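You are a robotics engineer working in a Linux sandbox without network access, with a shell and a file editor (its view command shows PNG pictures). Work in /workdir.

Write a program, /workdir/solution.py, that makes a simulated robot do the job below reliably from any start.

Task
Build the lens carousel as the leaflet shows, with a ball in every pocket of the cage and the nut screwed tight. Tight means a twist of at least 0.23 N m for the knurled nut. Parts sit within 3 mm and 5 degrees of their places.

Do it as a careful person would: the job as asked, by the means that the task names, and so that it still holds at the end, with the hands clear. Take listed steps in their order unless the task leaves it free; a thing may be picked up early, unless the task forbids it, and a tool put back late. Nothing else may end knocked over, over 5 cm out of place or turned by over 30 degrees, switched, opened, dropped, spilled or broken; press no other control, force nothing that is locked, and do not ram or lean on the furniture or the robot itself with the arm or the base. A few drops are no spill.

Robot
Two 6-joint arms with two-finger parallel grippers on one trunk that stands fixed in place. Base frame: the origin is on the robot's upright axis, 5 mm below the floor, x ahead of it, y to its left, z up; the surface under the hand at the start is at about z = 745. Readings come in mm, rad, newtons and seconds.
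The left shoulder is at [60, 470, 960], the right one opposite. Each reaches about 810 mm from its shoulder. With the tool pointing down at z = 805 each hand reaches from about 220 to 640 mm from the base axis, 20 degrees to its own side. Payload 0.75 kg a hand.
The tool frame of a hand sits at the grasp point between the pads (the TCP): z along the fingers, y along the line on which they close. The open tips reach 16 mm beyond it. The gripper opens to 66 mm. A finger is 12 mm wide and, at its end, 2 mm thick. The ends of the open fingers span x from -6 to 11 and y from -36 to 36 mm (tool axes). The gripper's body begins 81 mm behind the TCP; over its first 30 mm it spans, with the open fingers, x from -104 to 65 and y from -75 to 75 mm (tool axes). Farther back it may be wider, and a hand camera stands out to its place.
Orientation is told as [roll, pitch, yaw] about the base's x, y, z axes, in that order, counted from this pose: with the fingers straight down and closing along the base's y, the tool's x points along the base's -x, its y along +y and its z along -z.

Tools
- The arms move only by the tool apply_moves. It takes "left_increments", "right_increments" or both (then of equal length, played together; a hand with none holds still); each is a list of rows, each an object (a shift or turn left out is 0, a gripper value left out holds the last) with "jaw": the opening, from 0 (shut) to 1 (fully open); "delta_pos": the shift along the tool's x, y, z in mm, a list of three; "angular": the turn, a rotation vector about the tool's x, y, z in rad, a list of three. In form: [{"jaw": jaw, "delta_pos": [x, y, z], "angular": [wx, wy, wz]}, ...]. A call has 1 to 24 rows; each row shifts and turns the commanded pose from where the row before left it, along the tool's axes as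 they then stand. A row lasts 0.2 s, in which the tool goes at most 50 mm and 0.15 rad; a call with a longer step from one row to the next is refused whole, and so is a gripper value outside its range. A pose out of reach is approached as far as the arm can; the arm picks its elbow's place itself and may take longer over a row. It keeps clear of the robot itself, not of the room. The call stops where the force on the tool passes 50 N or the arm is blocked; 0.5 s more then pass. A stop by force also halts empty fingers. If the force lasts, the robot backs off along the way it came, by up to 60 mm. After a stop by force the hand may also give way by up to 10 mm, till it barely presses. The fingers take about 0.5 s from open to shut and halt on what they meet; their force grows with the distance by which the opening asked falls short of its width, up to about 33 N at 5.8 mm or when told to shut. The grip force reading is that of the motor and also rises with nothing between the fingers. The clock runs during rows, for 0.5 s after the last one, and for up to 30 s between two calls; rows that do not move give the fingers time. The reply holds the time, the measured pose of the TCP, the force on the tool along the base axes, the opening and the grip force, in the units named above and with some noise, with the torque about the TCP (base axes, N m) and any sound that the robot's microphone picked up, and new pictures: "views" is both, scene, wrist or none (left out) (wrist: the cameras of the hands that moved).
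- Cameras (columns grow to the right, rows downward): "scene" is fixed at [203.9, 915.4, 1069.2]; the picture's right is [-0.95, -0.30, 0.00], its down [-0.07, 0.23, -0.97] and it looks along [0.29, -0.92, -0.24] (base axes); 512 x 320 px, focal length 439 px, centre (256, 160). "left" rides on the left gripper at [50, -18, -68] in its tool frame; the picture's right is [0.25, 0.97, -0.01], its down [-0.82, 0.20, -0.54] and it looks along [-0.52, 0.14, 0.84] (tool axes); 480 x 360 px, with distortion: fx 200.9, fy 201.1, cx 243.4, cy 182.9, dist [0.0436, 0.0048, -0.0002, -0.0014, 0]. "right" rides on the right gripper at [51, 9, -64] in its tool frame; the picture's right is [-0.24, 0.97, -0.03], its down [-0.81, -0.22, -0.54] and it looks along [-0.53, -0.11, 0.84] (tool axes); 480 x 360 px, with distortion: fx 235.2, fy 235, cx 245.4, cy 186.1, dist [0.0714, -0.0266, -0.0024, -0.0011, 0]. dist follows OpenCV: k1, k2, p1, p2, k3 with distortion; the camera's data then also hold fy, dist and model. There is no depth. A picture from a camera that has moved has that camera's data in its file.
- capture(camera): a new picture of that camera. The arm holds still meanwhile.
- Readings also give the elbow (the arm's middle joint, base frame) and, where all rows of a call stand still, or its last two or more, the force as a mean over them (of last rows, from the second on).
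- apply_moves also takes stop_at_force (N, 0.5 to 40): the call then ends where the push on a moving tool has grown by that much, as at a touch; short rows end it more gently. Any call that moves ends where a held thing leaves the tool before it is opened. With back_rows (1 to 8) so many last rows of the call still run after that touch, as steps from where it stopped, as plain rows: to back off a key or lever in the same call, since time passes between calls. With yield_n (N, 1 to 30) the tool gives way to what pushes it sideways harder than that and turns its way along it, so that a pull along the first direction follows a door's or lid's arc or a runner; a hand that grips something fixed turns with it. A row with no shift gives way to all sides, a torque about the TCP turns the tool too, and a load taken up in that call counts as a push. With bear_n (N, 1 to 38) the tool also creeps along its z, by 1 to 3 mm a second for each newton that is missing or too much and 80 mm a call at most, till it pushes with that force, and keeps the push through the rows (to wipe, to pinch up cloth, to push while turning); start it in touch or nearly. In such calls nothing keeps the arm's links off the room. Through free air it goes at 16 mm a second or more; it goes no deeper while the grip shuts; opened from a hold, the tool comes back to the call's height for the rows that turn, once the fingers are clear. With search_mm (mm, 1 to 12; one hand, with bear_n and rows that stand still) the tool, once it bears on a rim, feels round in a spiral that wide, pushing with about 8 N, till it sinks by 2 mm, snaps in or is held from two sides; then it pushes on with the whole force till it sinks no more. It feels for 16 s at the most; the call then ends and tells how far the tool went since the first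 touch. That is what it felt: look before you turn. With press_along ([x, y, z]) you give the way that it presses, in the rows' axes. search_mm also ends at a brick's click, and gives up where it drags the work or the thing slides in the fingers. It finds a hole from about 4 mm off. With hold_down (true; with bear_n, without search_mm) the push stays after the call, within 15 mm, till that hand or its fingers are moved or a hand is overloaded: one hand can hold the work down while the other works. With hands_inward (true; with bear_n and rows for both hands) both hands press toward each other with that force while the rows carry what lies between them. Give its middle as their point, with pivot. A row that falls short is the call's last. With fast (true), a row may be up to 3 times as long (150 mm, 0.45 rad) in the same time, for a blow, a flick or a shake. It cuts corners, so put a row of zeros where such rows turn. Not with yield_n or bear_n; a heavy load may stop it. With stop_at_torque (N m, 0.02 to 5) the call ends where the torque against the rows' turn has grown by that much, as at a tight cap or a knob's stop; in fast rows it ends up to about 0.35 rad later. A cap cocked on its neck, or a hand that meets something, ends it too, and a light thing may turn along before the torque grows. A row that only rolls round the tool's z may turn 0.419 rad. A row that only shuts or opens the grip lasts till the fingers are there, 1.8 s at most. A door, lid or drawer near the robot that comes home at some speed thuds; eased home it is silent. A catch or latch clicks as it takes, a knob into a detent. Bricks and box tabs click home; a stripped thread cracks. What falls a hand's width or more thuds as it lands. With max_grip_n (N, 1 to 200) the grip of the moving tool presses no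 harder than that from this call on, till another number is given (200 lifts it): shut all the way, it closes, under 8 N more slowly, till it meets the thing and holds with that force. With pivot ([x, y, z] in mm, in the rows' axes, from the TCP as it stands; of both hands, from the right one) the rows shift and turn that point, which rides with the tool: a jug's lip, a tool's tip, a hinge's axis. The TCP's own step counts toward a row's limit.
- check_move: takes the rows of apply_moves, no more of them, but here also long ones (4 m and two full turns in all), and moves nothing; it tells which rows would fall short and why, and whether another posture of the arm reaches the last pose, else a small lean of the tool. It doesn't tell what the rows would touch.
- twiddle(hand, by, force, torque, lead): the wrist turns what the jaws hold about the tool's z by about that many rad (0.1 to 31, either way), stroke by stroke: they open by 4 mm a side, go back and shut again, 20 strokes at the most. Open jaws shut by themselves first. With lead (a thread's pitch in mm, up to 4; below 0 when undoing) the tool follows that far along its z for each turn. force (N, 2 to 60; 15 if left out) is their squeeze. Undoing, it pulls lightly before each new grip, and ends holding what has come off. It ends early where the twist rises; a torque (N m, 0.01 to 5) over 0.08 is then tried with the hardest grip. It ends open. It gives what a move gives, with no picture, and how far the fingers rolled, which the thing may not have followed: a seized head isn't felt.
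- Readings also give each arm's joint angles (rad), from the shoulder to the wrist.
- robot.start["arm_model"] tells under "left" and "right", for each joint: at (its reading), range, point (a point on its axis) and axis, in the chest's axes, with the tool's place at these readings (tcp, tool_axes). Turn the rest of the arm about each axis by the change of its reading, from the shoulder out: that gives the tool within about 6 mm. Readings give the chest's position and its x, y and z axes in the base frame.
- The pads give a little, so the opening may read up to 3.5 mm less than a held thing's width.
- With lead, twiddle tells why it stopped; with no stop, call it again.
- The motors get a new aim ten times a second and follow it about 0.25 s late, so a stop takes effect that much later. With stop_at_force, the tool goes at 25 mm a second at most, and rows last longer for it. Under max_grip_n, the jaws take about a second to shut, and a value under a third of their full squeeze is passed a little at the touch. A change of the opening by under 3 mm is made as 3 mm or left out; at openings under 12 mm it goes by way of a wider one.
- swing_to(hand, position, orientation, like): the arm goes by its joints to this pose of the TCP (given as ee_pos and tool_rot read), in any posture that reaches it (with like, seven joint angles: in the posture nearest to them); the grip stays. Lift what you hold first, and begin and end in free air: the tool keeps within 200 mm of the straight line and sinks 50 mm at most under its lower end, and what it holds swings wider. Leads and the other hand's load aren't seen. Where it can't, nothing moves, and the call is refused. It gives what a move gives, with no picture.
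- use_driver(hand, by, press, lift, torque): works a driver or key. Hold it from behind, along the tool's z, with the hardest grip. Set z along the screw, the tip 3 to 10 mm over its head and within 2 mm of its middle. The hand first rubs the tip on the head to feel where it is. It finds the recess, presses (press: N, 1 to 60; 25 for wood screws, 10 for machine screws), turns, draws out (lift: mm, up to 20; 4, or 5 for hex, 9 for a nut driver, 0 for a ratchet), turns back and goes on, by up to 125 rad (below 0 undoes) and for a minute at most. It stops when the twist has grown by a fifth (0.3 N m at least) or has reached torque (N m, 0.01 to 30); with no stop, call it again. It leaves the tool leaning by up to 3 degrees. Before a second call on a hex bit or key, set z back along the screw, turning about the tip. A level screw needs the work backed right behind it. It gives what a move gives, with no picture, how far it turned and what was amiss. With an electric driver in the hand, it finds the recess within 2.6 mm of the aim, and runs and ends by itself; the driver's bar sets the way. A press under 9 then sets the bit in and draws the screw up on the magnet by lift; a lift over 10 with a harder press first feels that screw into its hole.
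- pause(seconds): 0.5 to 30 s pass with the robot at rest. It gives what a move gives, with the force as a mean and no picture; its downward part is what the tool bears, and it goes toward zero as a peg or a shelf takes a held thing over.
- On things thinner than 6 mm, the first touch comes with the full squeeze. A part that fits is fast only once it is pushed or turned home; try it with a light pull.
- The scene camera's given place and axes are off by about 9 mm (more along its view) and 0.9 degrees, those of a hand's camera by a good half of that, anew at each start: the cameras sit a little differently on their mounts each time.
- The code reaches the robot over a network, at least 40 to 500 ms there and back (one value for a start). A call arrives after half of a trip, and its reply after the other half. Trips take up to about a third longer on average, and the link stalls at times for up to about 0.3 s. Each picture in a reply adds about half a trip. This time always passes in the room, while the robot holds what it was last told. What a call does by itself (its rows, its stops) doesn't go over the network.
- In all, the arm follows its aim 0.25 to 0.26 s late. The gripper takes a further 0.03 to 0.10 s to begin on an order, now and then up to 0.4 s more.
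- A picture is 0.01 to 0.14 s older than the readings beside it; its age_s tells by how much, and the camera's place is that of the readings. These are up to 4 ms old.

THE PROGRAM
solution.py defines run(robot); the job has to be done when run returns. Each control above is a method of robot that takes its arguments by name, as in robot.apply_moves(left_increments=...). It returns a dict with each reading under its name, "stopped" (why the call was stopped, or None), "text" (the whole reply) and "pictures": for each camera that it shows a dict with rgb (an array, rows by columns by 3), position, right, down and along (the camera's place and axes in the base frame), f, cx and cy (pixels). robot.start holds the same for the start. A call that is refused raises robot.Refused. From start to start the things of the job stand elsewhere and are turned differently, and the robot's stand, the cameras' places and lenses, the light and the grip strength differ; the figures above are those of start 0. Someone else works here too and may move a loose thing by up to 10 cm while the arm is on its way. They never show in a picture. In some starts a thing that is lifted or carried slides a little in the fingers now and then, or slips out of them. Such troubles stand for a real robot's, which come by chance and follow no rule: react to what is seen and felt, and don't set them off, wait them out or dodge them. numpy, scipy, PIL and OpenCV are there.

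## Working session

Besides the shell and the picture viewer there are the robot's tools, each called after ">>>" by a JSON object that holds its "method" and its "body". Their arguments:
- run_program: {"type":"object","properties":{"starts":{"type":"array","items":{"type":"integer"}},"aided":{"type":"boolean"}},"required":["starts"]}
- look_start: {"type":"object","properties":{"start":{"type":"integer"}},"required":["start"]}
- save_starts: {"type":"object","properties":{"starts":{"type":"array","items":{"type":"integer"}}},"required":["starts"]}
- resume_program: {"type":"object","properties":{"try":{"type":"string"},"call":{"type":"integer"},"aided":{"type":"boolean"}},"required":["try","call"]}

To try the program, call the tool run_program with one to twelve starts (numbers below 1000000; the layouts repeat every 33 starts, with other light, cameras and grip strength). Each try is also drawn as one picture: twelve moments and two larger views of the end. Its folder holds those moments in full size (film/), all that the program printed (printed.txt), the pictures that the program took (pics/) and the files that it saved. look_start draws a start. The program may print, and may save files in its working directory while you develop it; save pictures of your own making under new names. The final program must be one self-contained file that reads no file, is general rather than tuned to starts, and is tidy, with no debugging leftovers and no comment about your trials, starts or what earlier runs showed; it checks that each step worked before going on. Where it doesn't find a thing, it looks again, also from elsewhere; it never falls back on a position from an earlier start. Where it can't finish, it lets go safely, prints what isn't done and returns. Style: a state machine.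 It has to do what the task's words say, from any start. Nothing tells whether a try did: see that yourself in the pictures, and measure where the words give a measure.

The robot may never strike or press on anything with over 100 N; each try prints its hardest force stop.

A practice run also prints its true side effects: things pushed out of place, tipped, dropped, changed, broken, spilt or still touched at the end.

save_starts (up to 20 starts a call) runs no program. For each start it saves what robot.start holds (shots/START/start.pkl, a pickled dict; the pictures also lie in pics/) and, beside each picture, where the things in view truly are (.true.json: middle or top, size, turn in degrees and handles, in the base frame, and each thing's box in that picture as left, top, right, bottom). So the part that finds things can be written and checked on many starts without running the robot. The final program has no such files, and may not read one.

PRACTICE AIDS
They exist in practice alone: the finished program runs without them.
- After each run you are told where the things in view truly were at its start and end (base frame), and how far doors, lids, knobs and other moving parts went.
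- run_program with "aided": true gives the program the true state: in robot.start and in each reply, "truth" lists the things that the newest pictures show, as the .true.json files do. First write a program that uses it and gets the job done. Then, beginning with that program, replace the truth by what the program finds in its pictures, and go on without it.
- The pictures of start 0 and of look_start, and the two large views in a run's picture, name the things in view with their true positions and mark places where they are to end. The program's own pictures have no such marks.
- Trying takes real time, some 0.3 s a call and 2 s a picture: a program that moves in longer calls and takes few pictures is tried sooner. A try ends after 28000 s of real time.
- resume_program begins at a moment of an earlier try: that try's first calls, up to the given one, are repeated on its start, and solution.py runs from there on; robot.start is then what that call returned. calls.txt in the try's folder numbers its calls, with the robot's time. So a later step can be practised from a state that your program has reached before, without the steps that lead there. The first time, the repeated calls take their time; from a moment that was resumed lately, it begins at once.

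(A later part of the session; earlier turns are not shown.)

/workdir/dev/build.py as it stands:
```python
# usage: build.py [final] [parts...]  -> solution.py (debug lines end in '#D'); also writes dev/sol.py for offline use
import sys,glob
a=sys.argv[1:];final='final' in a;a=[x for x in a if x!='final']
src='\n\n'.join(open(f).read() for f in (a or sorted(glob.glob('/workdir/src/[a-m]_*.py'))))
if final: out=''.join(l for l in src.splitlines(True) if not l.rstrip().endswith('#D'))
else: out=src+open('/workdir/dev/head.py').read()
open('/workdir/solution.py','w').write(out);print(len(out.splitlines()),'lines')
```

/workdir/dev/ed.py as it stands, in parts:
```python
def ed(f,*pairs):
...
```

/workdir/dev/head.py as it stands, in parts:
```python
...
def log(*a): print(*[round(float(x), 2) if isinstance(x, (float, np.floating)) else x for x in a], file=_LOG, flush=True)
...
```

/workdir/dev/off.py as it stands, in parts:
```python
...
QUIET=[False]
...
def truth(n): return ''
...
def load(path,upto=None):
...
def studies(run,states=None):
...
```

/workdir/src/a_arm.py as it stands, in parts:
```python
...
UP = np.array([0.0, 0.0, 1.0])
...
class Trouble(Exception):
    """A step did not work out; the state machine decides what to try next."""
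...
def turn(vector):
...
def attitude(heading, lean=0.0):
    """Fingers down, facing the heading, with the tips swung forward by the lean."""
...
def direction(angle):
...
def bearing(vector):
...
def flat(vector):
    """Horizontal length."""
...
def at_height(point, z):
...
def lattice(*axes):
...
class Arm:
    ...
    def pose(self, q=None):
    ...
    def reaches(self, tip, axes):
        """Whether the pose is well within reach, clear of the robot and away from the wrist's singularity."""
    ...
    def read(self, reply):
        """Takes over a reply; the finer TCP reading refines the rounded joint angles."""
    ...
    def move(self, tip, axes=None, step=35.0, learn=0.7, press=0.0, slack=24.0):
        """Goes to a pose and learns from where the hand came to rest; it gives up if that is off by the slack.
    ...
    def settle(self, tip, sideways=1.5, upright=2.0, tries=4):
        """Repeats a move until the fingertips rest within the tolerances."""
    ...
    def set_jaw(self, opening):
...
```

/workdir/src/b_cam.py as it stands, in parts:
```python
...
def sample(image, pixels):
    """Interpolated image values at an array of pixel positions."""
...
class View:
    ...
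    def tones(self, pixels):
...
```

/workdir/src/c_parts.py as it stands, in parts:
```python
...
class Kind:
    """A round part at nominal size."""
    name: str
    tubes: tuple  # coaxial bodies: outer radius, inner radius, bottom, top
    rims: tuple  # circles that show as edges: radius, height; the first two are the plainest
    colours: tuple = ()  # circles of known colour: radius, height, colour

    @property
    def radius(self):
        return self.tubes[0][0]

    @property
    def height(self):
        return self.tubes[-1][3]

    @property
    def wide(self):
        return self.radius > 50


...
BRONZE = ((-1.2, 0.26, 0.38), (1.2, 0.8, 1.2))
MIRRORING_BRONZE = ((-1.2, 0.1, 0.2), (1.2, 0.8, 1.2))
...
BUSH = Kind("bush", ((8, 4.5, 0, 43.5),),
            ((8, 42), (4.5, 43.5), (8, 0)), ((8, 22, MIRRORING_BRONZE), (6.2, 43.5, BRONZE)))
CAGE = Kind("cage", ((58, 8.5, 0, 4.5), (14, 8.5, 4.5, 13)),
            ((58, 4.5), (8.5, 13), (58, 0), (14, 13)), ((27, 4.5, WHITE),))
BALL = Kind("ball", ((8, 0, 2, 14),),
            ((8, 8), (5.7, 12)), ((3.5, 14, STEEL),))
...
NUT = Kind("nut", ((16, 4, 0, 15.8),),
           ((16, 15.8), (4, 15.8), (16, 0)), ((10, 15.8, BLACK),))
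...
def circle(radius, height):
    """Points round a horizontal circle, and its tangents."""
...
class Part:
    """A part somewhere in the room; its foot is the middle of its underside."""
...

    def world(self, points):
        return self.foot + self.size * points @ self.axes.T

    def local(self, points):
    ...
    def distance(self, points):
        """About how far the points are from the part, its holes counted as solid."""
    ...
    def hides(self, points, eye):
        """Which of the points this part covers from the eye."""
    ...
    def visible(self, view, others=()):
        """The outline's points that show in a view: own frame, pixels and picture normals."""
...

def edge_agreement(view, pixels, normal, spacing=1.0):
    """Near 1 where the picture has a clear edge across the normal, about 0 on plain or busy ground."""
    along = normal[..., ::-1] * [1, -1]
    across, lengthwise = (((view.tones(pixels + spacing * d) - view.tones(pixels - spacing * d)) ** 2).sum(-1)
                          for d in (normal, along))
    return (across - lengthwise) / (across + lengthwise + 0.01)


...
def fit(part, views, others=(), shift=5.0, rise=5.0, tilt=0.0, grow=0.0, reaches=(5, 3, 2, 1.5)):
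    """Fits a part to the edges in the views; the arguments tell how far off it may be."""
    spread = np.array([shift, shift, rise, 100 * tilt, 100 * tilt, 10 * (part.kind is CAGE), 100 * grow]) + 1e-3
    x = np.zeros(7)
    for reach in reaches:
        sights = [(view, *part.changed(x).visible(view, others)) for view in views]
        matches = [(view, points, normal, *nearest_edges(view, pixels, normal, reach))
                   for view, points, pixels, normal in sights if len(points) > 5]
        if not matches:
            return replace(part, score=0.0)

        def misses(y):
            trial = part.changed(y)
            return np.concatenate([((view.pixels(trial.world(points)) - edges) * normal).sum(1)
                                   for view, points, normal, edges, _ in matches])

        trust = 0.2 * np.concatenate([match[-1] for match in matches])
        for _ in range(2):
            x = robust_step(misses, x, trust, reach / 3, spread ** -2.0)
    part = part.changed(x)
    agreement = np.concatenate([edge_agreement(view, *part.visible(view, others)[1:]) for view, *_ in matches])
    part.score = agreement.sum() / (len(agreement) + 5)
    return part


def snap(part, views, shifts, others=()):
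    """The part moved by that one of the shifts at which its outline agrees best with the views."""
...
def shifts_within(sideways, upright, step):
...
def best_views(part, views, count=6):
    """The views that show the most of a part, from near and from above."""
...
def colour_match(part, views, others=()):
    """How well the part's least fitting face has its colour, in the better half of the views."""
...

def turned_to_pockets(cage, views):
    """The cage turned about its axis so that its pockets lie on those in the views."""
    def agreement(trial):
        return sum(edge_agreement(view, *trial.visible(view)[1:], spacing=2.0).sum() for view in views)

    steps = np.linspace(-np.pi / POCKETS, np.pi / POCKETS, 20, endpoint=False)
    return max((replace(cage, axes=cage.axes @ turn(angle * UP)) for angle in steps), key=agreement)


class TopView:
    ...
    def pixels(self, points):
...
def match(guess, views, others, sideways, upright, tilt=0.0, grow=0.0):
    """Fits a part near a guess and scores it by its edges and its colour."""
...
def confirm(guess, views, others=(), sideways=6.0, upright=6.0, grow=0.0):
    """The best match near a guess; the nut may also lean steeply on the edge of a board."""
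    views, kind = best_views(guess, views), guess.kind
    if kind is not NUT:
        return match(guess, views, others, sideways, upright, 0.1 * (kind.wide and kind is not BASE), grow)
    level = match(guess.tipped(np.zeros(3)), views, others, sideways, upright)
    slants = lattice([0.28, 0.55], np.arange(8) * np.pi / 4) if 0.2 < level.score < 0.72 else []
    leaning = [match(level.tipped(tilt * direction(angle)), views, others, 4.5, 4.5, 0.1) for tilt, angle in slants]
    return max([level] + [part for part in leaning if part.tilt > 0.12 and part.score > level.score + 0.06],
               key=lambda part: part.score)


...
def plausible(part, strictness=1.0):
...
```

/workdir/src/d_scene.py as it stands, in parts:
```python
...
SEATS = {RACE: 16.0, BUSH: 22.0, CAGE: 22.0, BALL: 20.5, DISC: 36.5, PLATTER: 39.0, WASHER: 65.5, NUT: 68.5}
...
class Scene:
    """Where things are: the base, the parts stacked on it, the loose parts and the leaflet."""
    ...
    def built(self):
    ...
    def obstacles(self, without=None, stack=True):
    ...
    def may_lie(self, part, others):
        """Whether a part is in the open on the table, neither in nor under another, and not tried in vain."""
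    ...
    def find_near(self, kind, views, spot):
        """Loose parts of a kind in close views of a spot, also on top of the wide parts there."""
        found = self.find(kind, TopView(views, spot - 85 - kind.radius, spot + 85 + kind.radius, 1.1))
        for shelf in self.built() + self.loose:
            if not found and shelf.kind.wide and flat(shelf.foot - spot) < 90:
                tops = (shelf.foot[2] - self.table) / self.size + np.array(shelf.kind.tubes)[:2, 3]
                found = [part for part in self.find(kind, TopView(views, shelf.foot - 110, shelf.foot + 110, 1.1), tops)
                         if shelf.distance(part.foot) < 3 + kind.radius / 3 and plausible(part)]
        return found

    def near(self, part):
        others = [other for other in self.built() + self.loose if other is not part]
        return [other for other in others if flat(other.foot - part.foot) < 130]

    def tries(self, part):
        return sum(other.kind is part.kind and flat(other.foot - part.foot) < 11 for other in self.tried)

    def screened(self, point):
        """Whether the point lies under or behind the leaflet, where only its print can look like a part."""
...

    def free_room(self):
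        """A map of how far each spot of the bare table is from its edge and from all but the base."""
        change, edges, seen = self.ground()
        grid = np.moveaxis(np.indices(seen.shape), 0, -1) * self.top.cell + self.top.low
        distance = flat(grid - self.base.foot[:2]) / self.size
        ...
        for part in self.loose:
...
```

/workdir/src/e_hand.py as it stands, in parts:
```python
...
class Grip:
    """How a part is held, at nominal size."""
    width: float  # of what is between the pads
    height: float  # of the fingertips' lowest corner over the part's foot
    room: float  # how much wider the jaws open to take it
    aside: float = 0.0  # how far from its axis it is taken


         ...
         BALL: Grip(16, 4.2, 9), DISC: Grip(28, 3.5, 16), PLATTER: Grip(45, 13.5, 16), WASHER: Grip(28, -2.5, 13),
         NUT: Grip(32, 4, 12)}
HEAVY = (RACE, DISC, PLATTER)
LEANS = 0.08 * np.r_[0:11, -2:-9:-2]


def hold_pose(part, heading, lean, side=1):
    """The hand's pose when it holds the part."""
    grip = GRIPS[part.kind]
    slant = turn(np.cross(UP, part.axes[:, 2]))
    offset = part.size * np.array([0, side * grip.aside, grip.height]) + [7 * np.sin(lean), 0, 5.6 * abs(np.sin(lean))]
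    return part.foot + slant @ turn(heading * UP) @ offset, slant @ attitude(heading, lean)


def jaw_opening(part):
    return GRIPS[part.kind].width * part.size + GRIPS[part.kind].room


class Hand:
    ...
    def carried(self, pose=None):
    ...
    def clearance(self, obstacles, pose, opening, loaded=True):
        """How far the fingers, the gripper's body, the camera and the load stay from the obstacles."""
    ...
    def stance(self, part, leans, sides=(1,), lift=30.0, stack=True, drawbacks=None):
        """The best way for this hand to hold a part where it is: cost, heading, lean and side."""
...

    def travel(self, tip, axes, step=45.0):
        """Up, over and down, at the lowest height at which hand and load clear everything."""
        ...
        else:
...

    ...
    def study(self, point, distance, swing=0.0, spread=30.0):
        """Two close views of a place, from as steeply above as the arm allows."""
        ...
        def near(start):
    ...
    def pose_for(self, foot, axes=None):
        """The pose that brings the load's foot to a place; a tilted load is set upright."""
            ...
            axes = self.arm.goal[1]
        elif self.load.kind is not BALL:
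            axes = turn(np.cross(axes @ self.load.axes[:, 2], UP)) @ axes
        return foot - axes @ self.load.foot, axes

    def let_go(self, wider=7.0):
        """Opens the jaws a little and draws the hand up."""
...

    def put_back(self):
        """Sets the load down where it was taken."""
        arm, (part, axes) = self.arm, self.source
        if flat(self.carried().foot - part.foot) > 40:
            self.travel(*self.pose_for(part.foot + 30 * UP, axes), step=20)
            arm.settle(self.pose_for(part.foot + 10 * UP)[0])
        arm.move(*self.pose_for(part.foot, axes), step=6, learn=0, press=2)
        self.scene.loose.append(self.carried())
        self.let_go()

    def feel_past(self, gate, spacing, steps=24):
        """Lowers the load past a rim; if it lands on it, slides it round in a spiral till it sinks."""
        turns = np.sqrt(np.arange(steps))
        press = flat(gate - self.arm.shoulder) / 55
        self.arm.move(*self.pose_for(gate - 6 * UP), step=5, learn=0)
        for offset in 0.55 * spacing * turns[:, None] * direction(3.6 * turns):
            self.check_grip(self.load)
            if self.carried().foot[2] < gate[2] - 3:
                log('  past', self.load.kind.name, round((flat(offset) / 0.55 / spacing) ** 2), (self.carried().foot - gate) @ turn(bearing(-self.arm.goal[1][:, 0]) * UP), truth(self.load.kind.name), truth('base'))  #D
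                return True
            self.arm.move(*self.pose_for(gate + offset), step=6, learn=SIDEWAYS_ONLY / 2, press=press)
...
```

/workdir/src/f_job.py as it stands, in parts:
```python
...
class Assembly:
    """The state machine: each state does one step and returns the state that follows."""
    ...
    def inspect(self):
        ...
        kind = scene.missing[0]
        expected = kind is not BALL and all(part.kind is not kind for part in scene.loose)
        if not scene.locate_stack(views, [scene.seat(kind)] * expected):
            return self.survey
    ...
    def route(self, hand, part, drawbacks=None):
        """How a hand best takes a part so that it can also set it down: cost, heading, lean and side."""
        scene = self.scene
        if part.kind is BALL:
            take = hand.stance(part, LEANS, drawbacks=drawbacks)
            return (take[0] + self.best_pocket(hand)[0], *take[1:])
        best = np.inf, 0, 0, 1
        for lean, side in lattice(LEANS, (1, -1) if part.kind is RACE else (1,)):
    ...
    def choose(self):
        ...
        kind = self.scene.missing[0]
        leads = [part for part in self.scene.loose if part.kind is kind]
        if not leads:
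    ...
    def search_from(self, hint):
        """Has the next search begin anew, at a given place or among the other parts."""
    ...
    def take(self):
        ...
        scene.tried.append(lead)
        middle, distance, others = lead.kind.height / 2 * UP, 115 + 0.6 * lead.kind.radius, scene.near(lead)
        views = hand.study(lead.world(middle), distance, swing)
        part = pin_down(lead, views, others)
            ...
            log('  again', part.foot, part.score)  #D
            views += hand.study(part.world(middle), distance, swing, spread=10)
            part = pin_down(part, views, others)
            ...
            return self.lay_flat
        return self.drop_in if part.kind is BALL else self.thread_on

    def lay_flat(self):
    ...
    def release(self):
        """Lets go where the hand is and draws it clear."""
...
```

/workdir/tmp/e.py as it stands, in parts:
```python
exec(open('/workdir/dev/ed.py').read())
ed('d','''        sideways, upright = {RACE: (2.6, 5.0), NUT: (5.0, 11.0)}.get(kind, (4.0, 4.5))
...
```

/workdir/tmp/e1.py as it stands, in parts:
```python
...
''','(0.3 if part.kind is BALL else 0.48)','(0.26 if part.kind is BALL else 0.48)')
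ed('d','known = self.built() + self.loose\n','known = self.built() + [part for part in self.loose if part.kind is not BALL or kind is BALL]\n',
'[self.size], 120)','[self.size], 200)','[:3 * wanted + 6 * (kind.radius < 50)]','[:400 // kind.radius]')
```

```bash
cd /workdir && cp -r src src_037 && cat dev/ed.py && python - <<'E'
exec(open('/workdir/dev/ed.py').read())
ed('c',
'''CAGE = Kind("cage",''','''TOPPLED = Kind("bush", ((8, 4.5, 0, 40), (7, 4.5, 40, 43.5)),  # on its side; only the chamfer tells its top
               ((8, 40), (7, 43.5), (8, 0)), ((8, 22, MIRRORING_BRONZE),))
CAGE = Kind("cage",''',
'''    def world(self, points):
''','''    @property
    def middle(self):
        return self.world(self.kind.height / 2 * UP)

    def world(self, points):
''',
'''def edge_agreement(view,''','''def toppled(middle, heading, size):
    """The bush on its side, with its top toward the heading."""
    foot = middle - size * BUSH.height / 2 * direction(heading)
    return Part(TOPPLED, foot, size, turn(np.pi / 2 * direction(heading + np.pi / 2)))


def edge_agreement(view,''',
'''    spread = np.array([shift, shift, rise, 100 * tilt, 100 * tilt, 10 * (part.kind is CAGE), 100 * grow]) + 1e-3
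''','''    spin = 0.1 * (part.kind in (CAGE, TOPPLED))
    spread = np.r_[shift, shift, rise, 100 * np.array([tilt, tilt, spin, grow])] + 1e-3
''',
'''    """The best match near a guess; the nut may also lean steeply on the edge of a board."""
    views, kind = best_views(guess, views), guess.kind
''','''    """The best match near a guess; a toppled bush may point either way, and the nut may lean on a board's edge."""
    views, kind = best_views(guess, views), guess.kind
    if kind is TOPPLED:
        bush = match(guess, views, others, sideways, upright, 0.03)
        return max((match(toppled(bush.middle, bearing(way * bush.axes[:, 2]), bush.size), views, others, 0, 3, 0.03)
                    for way in (1, -1)), key=lambda part: part.score)
''')
ed('d',
'''                         if shelf.distance(part.foot) < 3 + kind.radius / 3 and plausible(part)]
        return found
''','''                         if shelf.distance(part.foot) < 3 + kind.radius / 3 and plausible(part)]
        return self.find_toppled(views, spot) if kind is BUSH and not found else found

    def find_toppled(self, views, spot):
        """The bush lying on its side in close views of a spot, as a list of one or none."""
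        middle, shifts = at_height(spot, self.table + 13), shifts_within(85, 3, 2.5)
        guesses = [snap(toppled(middle, heading, self.size), views, shifts) for heading in np.arange(16) * np.pi / 16]
        found = [confirm(guess, views, self.near(guess)) for guess in guesses if self.may_lie(guess, [])]
        log('  toppled?', sorted([(round(p.score, 2), p.middle.round().tolist(), round(np.degrees(bearing(p.axes[:, 2])))) for p in found])[::-1][:4])  #D
        return sorted(filter(plausible, found), key=lambda part: -part.score)[:1]
''')
E
cat tmp/dump196.txt
```

```text
def ed(f,*pairs):
    import glob
    f=glob.glob(f'/workdir/src/{f}_*.py')[0];s=open(f).read()
    for a,b in zip(pairs[::2],pairs[1::2]):
        if isinstance(a,tuple):
            i=s.index(a[0]);j=s.index(a[1],i+1) if a[1] else len(s);s=s[:i]+b+s[j:]
        else:
            assert s.count(a)==1,(s.count(a),a);s=s.replace(a,b)
    open(f,'w').write(s)
```

```bash
cd /workdir && python - <<'E'
exec(open('/workdir/dev/ed.py').read())
ed('e',
'''         NUT: Grip(32, 4, 12)}
''','''         NUT: Grip(32, 4, 12), TOPPLED: Grip(16, -4.5, 14)}
''',
'''    height: float  # of the fingertips' lowest corner over the part's foot
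''','''    height: float  # of the fingertips' lowest corner over the part's foot, or over a toppled part's middle
''',
'''LEANS = 0.08 * np.r_[0:11, -2:-9:-2]
''','''LEANS = 0.08 * np.r_[0:11, -2:-9:-2]
UTMOST_LEANS = -0.64, 1.0  # at which the gripper stays off the table while it holds the upright bush
REGRIP = 3.0  # the cost of having to take a part twice
''',
'''    slant = turn(np.cross(UP, part.axes[:, 2]))
''','''    foot, slant = (part.middle, np.eye(3)) if part.kind is TOPPLED else (part.foot, turn(np.cross(UP, part.axes[:, 2])))
''',
'''    return part.foot + slant @ turn(heading''','''    return foot + slant @ turn(heading''',
'''def jaw_opening(part):''','''def righting_lean(axis):
    """The lean at which a bush with this axis in the hand's frame is upright enough to stand, or None."""
    lean = np.arctan2(-axis[0], -axis[2])
    return np.clip(lean, *UTMOST_LEANS) if abs(np.clip(lean, *UTMOST_LEANS) - lean) < 0.16 else None


def jaw_opening(part):''',
'''    def travel(self, tip, axes, step=45.0):''','''    def stance_across(self, bush):
        """The best way to hold a toppled bush: across its axis, and if possible so slanted that it can be stood up."""
        def drawbacks(pose):
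            axis = bush.axes[:, 2] @ pose[1]
            return np.inf if abs(axis[1]) > 0.11 else REGRIP * (righting_lean(axis) is None)

        return self.stance(bush, LEANS, drawbacks=drawbacks)

    def travel(self, tip, axes, step=45.0):''',
('''    def put_back(self):''','''    def feel_past('''),
'''    def put_back(self):
        """Sets the load down where it was taken."""
        arm, (part, axes) = self.arm, self.source
        if flat(self.carried().foot - part.foot) > 40:
            self.travel(*self.pose_for(part.foot + 30 * UP, axes), step=20)
            arm.settle(self.pose_for(part.foot + 10 * UP)[0])
        arm.move(*self.pose_for(part.foot, axes), step=6, learn=0, press=2)
        self.scene.loose.append(self.carried())
        self.let_go()

    def set_down(self, part, axes):
        """Sets the load down elsewhere, with the hand turned as given, so that it comes to lie as that part."""
        tip = part.foot - axes @ self.load.foot
        self.travel(tip + 30 * UP, axes, step=20)
        self.arm.settle(tip + 14 * UP, 3, 2)
        self.arm.move(tip, step=5, learn=0, press=4)
        self.scene.loose.append(part)
        self.let_go()

''',
'''        elif self.load.kind is not BALL:
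''','''        elif self.load.kind not in (BALL, TOPPLED):
''')
ed('d',
'''    def free_room(self):''','''    def bare_spots(self, point):
        """Spots of the table with room for a small part and the fingers, the nearest to the point first."""
        spots = lattice(np.arange(280, 600, 30), np.arange(-600, 600, 30), [self.table])
        room = np.min([sample(self.room, self.top.pixels(spots)),
                       cKDTree(self.obstacles()[:, :2]).query(spots[:, :2])[0]], 0)
        return sorted(spots[room > 45], key=lambda spot: flat(spot - point))

    def free_room(self):''')
ed('f',
'''all(part.kind is not kind for part in scene.loose)
''','''all(part.kind not in (kind, TOPPLED) for part in scene.loose)
''',
'''        scene = self.scene
        if part.kind is BALL:
            take''','''        scene = self.scene
        if part.kind is TOPPLED:
            return hand.stance_across(part)
        if part.kind is BALL:
            take''',
'''        leads = [part for part in self.scene.loose if part.kind is kind]''','''        leads = [part for part in self.scene.loose if part.kind in (kind, TOPPLED)]''',
'''        middle, distance, others = lead.kind.height / 2 * UP, 115 + 0.6 * lead.kind.radius, scene.near(lead)
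        views = hand.study(lead.world(middle), distance, swing)''','''        distance, others = 115 + 0.6 * lead.kind.radius, scene.near(lead)
        views = hand.study(lead.middle, distance, swing)''',
'''hand.study(part.world(middle), distance''','''hand.study(part.middle, distance''',
'''        return self.drop_in if part.kind is BALL else self.thread_on
''','''        return {BALL: self.drop_in, TOPPLED: self.stand_up}.get(part.kind, self.thread_on)

    def stand_up(self):
        """Stands the toppled bush on the bare table; if it is not held for that, lays it down so that it can be."""
        scene, hand = self.scene, self.hand
        lean = righting_lean(self.taken[-1].axes[:, 2] @ hand.source[1])
        for spot in scene.bare_spots(np.array([390, 250 * hand.arm.sign, 0])):
            if lean is None:
                bush = toppled(spot + BUSH.radius * UP, 0.0, scene.size)
                cost, *plan = hand.stance(bush, self.plan[1:2],
                                          drawbacks=lambda pose: hand.stance_across(hand.carried(pose))[0])
                bush = hand.carried(hold_pose(bush, *plan))
            else:
                bush = Part(BUSH, spot, scene.size)
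                cost, *plan = hand.stance(bush, [lean])
            if cost < REGRIP:
                log('  stand', spot, cost, np.array(plan) * 100, lean)  #D
                self.search_from(spot)
                hand.set_down(bush, attitude(*plan[:2]))
                return self.choose
        raise Trouble("there is no room to stand the bush up")
''')
E
cat tmp/dump196.txt; ls -la tmp/st_037* 2>/dev/null; cat dev/replay.py | head -40
```

```text
# replay(run, patch): runs that try's own solution.py against its recorded replies; patch(G) may hook its globals
import pickle,os,io,contextlib
class End(BaseException): pass
def replay(run,patch,upto=None):
    L=pickle.load(open(f'/workdir/runs/{run}/log.pkl','rb'));src=open(f'/workdir/runs/{run}/solution.py').read().replace("open('log.txt', 'w')","open('/dev/null','w')")
    G={'__name__':'__main__'};exec(compile(src,run,'exec'),G);patch(G)
    class R:
        start=L[0][2];Refused=type('Refused',(Exception,),{});i=0
        def __getattr__(s,n):
            def f(**k):
                R.i+=1
                if R.i>=(upto or len(L)): raise End
                if L[R.i][0]=='refused': raise R.Refused()
                if L[R.i][0]!=n or set(L[R.i][1])!=set(k): print('diverged at',R.i);raise End
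                return L[R.i][2]
            return f
    try:
        with contextlib.redirect_stdout(io.StringIO()) if not G.get('LOUD') else contextlib.nullcontext(): G['_run'](G['_Spy'](R()))
    except End: pass
    return G,R.i
```

```bash
cd /workdir && cat > src/x_drop.py <<'E'
_thread, _n, _rng = Assembly.thread_on, [0], np.random.default_rng()
def thread_on(self):
    if _n[0] == 3:
        return None
    _n[0] += 1
    arm = self.hand.arm
    tip, axes = arm.goal
    for _ in range(50):
        pose = tip + 10 * UP, turn(0.42 * direction(np.float64(_rng.uniform(0, 6.28)))) @ axes
        if arm.reaches(*pose) and self.hand.clearance(self.scene.obstacles(), pose, 40) > 8:
            break
    arm.move(*pose)
    arm.set_jaw(40)
    self.release()
    return self.choose
Assembly.thread_on = thread_on
_choose = Assembly.choose
def choose(self):
    Scene.missing = property(lambda s: [BUSH] + [k for k in SEATS if k is not BUSH])
    return None if len(_CALLS) > 330 else _choose(self)
Assembly.choose = Assembly.fetch_base = choose
E
sleep 420; cat tmp/dump196.txt; ls -la tmp/st_037*
```

```text
037_start196 1082 194
-rw-r--r-- 1 agent agent 242945863 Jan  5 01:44 tmp/st_037_start196.pkl
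```

```bash
cd /workdir && cat > tmp/top.py <<'E'
exec(open('/workdir/dev/off.py').read())
n=0
for s in studies('037_start196',['search']):
    t=time.time();print(s.point,end=' ')
    s.scene.leeway=5.;s.scene.find_toppled(s.views,s.point);n+=1
    if n==1: print(time.time()-t)
    if n>46: break
E
OMP_NUM_THREADS=1 python tmp/top.py | sed 's/\.0\([],]\)/\1/g' | cut -c1-125
```

```text
[ 388.6 -132.   760.3]   toppled? [(np.float64(0.53), [357, -124, 766], 161), (np.float64(0.47), [357, -125, 765], 164), (np.
4.349059104919434
[ 278.6 -132.   760.3]   toppled? [(np.float64(0.54), [356, -126, 765], 156), (np.float64(0.54), [355, -127, 765], -21), (np.
[ 498.6 -132.   760.3]   toppled? [(np.float64(0.32), [522, -64, 759], 0), (np.float64(0.3), [537, -50, 757], 86), (np.float6
[ 388.6 -272.   760.3]   toppled? [(np.float64(0.28), [445, -243, 758], 0), (np.float64(0.27), [468, -242, 761], 9), (np.floa
[388.6   8.  760.3]   toppled? [(np.float64(0.25), [351, -58, 759], 81), (np.float64(0.24), [347, -56, 759], 44), (np.float64
[ 278.6 -272.   760.3]   toppled? [(np.float64(0.33), [297, -232, 756], 91), (np.float64(0.32), [296, -232, 757], 91), (np.fl
[ 498.6 -272.   760.3]   toppled? [(np.float64(0.38), [546, -282, 756], 25), (np.float64(0.37), [540, -249, 763], 3), (np.flo
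[278.6   8.  760.3]   toppled? [(np.float64(0.34), [308, 10, 754], 180), (np.float64(0.33), [310, 56, 764], -74), (np.float64
[498.6   8.  760.3]   toppled? [(np.float64(0.33), [537, -5, 757], 91), (np.float64(0.33), [536, -5, 759], 92), (np.float64(0
[ 608.6 -132.   760.3]   toppled? [(np.float64(0.28), [587, -115, 754], -94), (np.float64(0.21), [541, -194, 756], -97), (np.
[ 608.6 -272.   760.3]   toppled? [(np.float64(0.21), [559, -261, 759], 94), (np.float64(0.2), [552, -288, 756], 54), (np.flo
[608.6   8.  760.3]   toppled? [(np.float64(0.32), [538, -4, 755], 90), (np.float64(0.22), [537, -5, 754], -97), (np.float64(
[ 388.6 -412.   760.3]   toppled? [(np.float64(0.04), [485, -327, 759], 161), (np.float64(0.04), [479, -323, 759], 152), (np.
[388.6 148.  760.3]   toppled? [(np.float64(0.1), [366, 148, 770], -54), (np.float64(0.1), [336, 84, 768], 35), (np.float64(0
[ 278.6 -412.   760.3]   toppled? [(np.float64(0.03), [205, -488, 754], -99), (np.float64(0.02), [223, -336, 763], 178), (np.
[278.6 148.  760.3]   toppled? [(np.float64(0.62), [302, 177, 759], -78), (np.float64(0.61), [332, 176, 760], 73), (np.float6
[ 498.6 -412.   760.3]   toppled? [(np.float64(0.05), [516, -329, 756], -1), (np.float64(0.04), [532, -329, 770], -162), (np.
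[498.6 148.  760.3]   toppled? [(np.float64(0.07), [589, 59, 762], 24), (np.float64(0.06), [590, 63, 759], 36), (np.float64(0
[ 388.6 -132.   759.9]   toppled? [(np.float64(0.53), [357, -124, 765], 161), (np.float64(0.45), [356, -126, 765], 154), (np.
[ 278.6 -132.   759.9]   toppled? [(np.float64(0.54), [355, -127, 767], 155), (np.float64(0.53), [356, -126, 764], -21), (np.
[ 498.6 -132.   759.9]   toppled? [(np.float64(0.3), [584, -115, 761], 89), (np.float64(0.3), [537, -50, 756], 86), (np.float
[ 388.6 -272.   759.9]   toppled? [(np.float64(0.29), [468, -242, 761], 8), (np.float64(0.25), [473, -254, 765], 72), (np.flo
[388.6   8.  759.9]   toppled? [(np.float64(0.22), [339, -56, 767], -158), (np.float64(0.17), [435, -45, 761], -79), (np.floa
[ 278.6 -272.   759.9]   toppled? [(np.float64(0.33), [297, -231, 754], 89), (np.float64(0.32), [296, -232, 758], 91), (np.fl
[ 498.6 -272.   759.9]   toppled? [(np.float64(0.4), [547, -282, 755], 25), (np.float64(0.4), [502, -227, 760], -146), (np.fl
[278.6   8.  759.9]   toppled? [(np.float64(0.34), [309, 10, 754], 180), (np.float64(0.31), [306, 3, 769], 4), (np.float64(0.
[498.6   8.  759.9]   toppled? [(np.float64(0.29), [539, -4, 755], 91), (np.float64(0.29), [538, -4, 755], 91), (np.float64(0
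[ 608.6 -132.   759.9]   toppled? [(np.float64(0.26), [587, -115, 754], -95), (np.float64(0.24), [598, -131, 754], 172), (np.
[ 608.6 -272.   759.9]   toppled? [(np.float64(0.45), [537, -294, 749], 121), (np.float64(0.24), [550, -251, 759], -149), (np
[608.6   8.  759.9]   toppled? [(np.float64(0.32), [539, -4, 754], -90), (np.float64(0.23), [536, -3, 754], 80), (np.float64(
[ 388.6 -412.   759.9]   toppled? [(np.float64(0.04), [486, -332, 764], 164), (np.float64(0.04), [484, -327, 759], -24), (np.
[388.6 148.  759.9]   toppled? [(np.float64(0.54), [348, 168, 759], 56), (np.float64(0.31), [386, 138, 758], -72), (np.float6
[ 278.6 -412.   759.9]   toppled? [(np.float64(0.06), [207, -494, 753], -94), (np.float64(0.02), [223, -332, 765], -1), (np.f
[278.6 148.  759.9]   toppled? [(np.float64(0.67), [308, 177, 759], -85), (np.float64(0.63), [327, 176, 761], -103), (np.floa
[ 498.6 -412.   759.9]   toppled? [(np.float64(0.05), [515, -331, 762], 0), (np.float64(0.04), [524, -331, 768], -170), (np.f
[498.6 148.  759.9]   toppled? [(np.float64(0.07), [588, 59, 763], 23), (np.float64(0.06), [584, 60, 769], 37), (np.float64(0
[ 608.6 -412.   759.9]   toppled? [(np.float64(0.03), [561, -322, 769], -131), (np.float64(0.03), [545, -324, 754], -167), (n
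[ 718.6 -132.   759.9]   toppled? []
[608.6 148.  759.9]   toppled? [(np.float64(0.18), [631, 130, 764], 20), (np.float64(0.16), [610, 154, 770], 66), (np.float64
[ 718.6 -272.   759.9]   toppled? [(np.float64(0.01), [662, -178, 756], 88), (np.float64(0.01), [651, -179, 760], 55), (np.fl
[388.6 288.  759.9]   toppled? [(np.float64(0.23), [457, 273, 761], -20), (np.float64(0.16), [472, 274, 760], 17), (np.float6
[ 718.6 -412.   759.9]   toppled? [(np.float64(0.0), [794, -482, 768], 45), (np.float64(0.0), [789, -442, 767], -112), (np.fl
[278.6 288.  759.9]   toppled? [(np.float64(0.36), [291, 276, 753], 176), (np.float64(0.28), [279, 292, 760], -93), (np.float
[718.6 148.  759.9]   toppled? []
[498.6 288.  759.9]   toppled? [(np.float64(0.22), [506, 265, 758], -4), (np.float64(0.2), [494, 276, 751], -109), (np.float6
[608.6 288.  759.9]   toppled? [(np.float64(0.19), [633, 275, 764], 0), (np.float64(0.19), [621, 253, 774], 47), (np.float64(
[ 718.6 -552.   759.9]   toppled? [(np.float64(0.04), [732, -545, 758], 174)]
```

```bash
cd /workdir && cat > tmp/top2.py <<'E'
exec(open('/workdir/dev/off.py').read())
QUIET[0]=True;ims=[]
for n,s in enumerate(studies('037_start196',['search'])):
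    if n>19: break
    if n not in (0,1,18,19): continue
    s.scene.leeway=5.;b=s.scene.find_toppled(s.views,s.point)[0]
    print(b.middle,round(b.score,2),colour_match(b,s.views))
    for v in s.views:
        pts=b.world(circle(8,22)[0]);sh=~b.hides(pts,v.eye)
        if n<2: print((v.tones(v.pixels(pts[sh])).T*10).round().astype(int))
        P,px,nm=b.visible(v);a=edge_agreement(v,px,nm);c=v.pixels(b.middle).astype(int);r=36;k=4
        im=cv2.resize(v.rgb[c[1]-r:c[1]+r,c[0]-r:c[0]+r,::-1],None,fx=k,fy=k,interpolation=cv2.INTER_CUBIC)
        for p,x in zip(px,a): cv2.circle(im,tuple(((p-c+r+.5)*k).astype(int).tolist()),1,(0,255,0) if x>.5 else (255,0,0),-1)
        ims.append(im)
cv2.imwrite('tmp/m2.png',np.vstack([np.hstack(ims[:4]),np.hstack(ims[4:])]))
E
OMP_NUM_THREADS=1 python tmp/top2.py
```

```text
[ 357.  -124.4  765.5] 0.53 0.9798131887339582
[[-7 -8 -4 -2 -8 -8 -8 -9 -9 -9 -3  4  0]
 [ 8  7  4  4  6  6  7  8  8  8  6  3  4]
 [12  9  6  6  8  8 10 13 12 12 11  5  8]]
[[-1 -5 -4 -2 -3 -7 -8 -9 -9 -9 -8 -2 -1]
 [ 5  6  5  4  4  5  6  7  8  7  8  6  6]
 [ 9 10  7  6  6  8  9 12 12 11 13 11 11]]
[ 354.2 -127.2  767.2] 0.54 0.998291816532055
[[ 3  3  3 -5 -5 -6 -6 -7 -8 -8 -5  0  2]
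 [ 4  4  4  3  4  4  6  8  8  8  7  6  5]
 [ 7  6  6  5  5  6  8 12 13 13 13 10  9]]
[[ 1  3  3 -4 -4 -6 -7 -6 -7 -8 -6 -4 -2]
 [ 4  4  4  3  4  4  6  7  8  8  7  7  6]
 [ 7  6  6  6  5  6  8 10 12 12 11 11 10]]
[ 356.9 -124.2  765.3] 0.53 0.9667084459724001
[ 354.8 -126.9  766.6] 0.54 0.9795003578218215
```

View /workdir/tmp/m2.png

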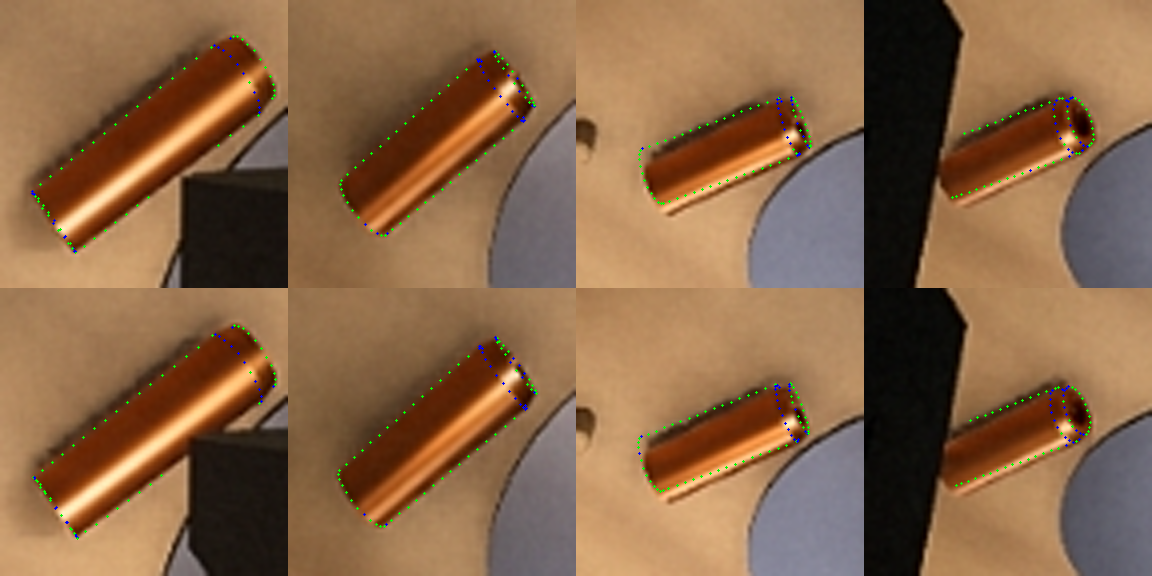

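```bash
cd /workdir && python - <<'E'
exec(open('/workdir/dev/ed.py').read())
ed('c',
('TOPPLED = Kind(','CAGE = Kind('),'''TOPPLED = Kind("toppled bush", BUSH.tubes, ((7.6, 43.5), (7.6, 0)), ((8, 22, BRONZE),))
''',
'''def turned_to_pockets(''','''def chamfer(bush, views):
    """How much the brightness changes just short of a toppled bush's top; its foot has no chamfer to cause that."""
    ring, changes = circle(BUSH.radius, 0)[0], []
    for view in views:
        pixels = view.pixels(bush.world(np.array([ring + 38.6 * UP, ring + 41.4 * UP])))
        shown = sample(view.clear, pixels).all(0) & (ring @ direction(bearing(bush.local(view.eye))) > 3)
        changes += list(np.ptp(view.tones(pixels)[..., 0], axis=0)[shown])
    return np.mean(changes or 0.1)


def turned_to_pockets(''',
('''        return max((match(toppled(''','''    if kind is not NUT:'''),
'''        reverse = replace(bush, foot=bush.world(kind.height * UP), axes=bush.axes * [1, -1, -1])
        return max(bush, reverse, key=lambda part: chamfer(part, views))
''')
ed('d',
('''        found = [confirm(guess, views, self.near(guess)) for guess in guesses if''','''    def near(self'''),
'''        known = self.built() + self.loose
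        found = [confirm(guess, views, self.near(guess)) for guess in guesses if self.may_lie(guess, [])]
        found = [part for part in found if self.may_lie(part, known) and part.middle[2] > self.table + 4]
        log('  toppled?', sorted([(round(float(p.score), 2), p.middle.astype(int).tolist(), round(np.degrees(bearing(p.axes[:, 2])))) for p in found])[::-1][:3], truth('bush'))  #D
        return sorted(filter(plausible, found), key=lambda part: -part.score)[:1]

''')
E
OMP_NUM_THREADS=1 python tmp/top.py | cut -c1-105 | head -36; python dev/build.py src/[a-m]_*.py src/x_drop.py
```

```text
[ 388.6 -132.   760.3]   toppled? [(0.69, [357, -124, 765], 161), (0.69, [357, -124, 765], 161), (0.48, [
4.176187515258789
[ 278.6 -132.   760.3]   toppled? [(0.63, [355, -126, 763], 159), (0.61, [353, -127, 767], 151), (0.55, [
[ 498.6 -132.   760.3]   toppled? [(0.37, [537, -191, 759], -101), (0.25, [426, -60, 762], 171), (0.17, [
[ 388.6 -272.   760.3]   toppled? [(0.34, [389, -243, 757], 180), (0.34, [384, -243, 758], -179), (0.26, 
[388.6   8.  760.3]   toppled? [(0.23, [339, 9, 757], 10), (0.2, [411, -47, 764], 90), (0.2, [377, 5, 760
[ 278.6 -272.   760.3]   toppled? [(0.46, [296, -232, 757], -94), (0.44, [296, -232, 755], -91), (0.42, [
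[ 498.6 -272.   760.3]   toppled? [(0.32, [444, -243, 759], 0), (0.21, [464, -233, 757], -111), (0.02, [5
[278.6   8.  760.3]   toppled? [(0.33, [304, 1, 773], 7), (0.24, [292, -63, 759], 100), (0.22, [333, 8, 7
[498.6   8.  760.3]   toppled? [(0.42, [536, -12, 757], -93), (0.38, [538, -11, 756], -89), (0.3, [446, -
[ 608.6 -132.   760.3]   toppled? [(0.14, [550, -195, 761], -114), (0.04, [596, -128, 766], 2), (0.01, [5
[ 608.6 -272.   760.3]   toppled? [(0.29, [540, -193, 760], -100), (0.0, [581, -306, 762], 147), (0.0, [5
[608.6   8.  760.3]   toppled? [(0.17, [592, -47, 757], -95), (0.15, [591, -58, 757], 85), (0.1, [588, -3
[ 388.6 -412.   760.3]   toppled? [(0.0, [480, -328, 761], -12), (0.0, [478, -326, 760], -26), (0.0, [473
[388.6 148.  760.3]   toppled? [(0.14, [364, 149, 769], 125), (0.13, [358, 156, 767], 136), (0.01, [316, 
[ 278.6 -412.   760.3]   toppled? [(0.0, [313, -478, 758], 134), (0.0, [311, -466, 763], -147), (0.0, [30
[278.6 148.  760.3]   toppled? [(0.24, [314, 77, 774], 9), (-0.04, [282, 150, 766], 56)] 
[ 498.6 -412.   760.3]   toppled? [(0.0, [562, -324, 761], 132), (0.0, [556, -448, 762], -123), (0.0, [54
[498.6 148.  760.3]   toppled? [(0.0, [588, 63, 760], 43), (0.0, [586, 141, 758], -85), (0.0, [583, 64, 7
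[ 388.6 -132.   759.9]   toppled? [(0.67, [357, -124, 765], 160), (0.61, [356, -125, 764], 167), (0.53, [
[ 278.6 -132.   759.9]   toppled? [(0.63, [354, -127, 766], 151), (0.62, [354, -127, 766], 158), (0.61, [
[ 498.6 -132.   759.9]   toppled? [(0.33, [537, -48, 755], 84), (0.26, [426, -65, 768], 175), (0.14, [488
[ 388.6 -272.   759.9]   toppled? [(0.36, [377, -244, 761], 3), (0.36, [374, -244, 760], -179), (0.34, [3
[388.6   8.  759.9]   toppled? [(0.23, [408, -69, 765], 66), (0.21, [411, -48, 764], 90), (0.21, [340, 9,
[ 278.6 -272.   759.9]   toppled? [(0.44, [296, -232, 756], -96), (0.42, [295, -232, 759], -90), (0.41, [
[ 498.6 -272.   759.9]   toppled? [(0.02, [558, -262, 764], 88), (0.02, [531, -258, 771], -148), (0.02, [
[278.6   8.  759.9]   toppled? [(0.24, [293, -64, 757], 101), (0.2, [333, 8, 758], -157), (0.15, [294, -3
[498.6   8.  759.9]   toppled? [(0.41, [537, -11, 756], -90), (0.39, [536, -11, 758], -87), (0.35, [531, 
[ 608.6 -132.   759.9]   toppled? [(0.15, [550, -195, 760], -114), (0.03, [598, -135, 760], 159), (0.0, [
[ 608.6 -272.   759.9]   toppled? [(0.28, [540, -192, 759], -101), (0.0, [582, -305, 759], 148), (0.0, [5
[608.6   8.  759.9]   toppled? [(0.16, [590, -62, 757], 85), (0.1, [589, -43, 757], -104), (0.1, [586, -5
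[ 388.6 -412.   759.9]   toppled? [(0.0, [479, -332, 763], -16), (0.0, [478, -330, 765], 154), (0.0, [468
[388.6 148.  759.9]   toppled? [(0.32, [383, 138, 765], 104), (0.15, [367, 145, 769], 124), (0.1, [360, 1
[ 278.6 -412.   759.9]   toppled? [(0.01, [205, -477, 764], 99), (0.0, [317, -464, 755], 34), (0.0, [313,
[278.6 148.  759.9]   toppled? [(0.01, [295, 81, 774], -20)] 
[ 498.6 -412.   759.9]   toppled? [(0.0, [553, -331, 761], 122), (0.0, [545, -320, 774], -137), (0.0, [54
2108 lines
```

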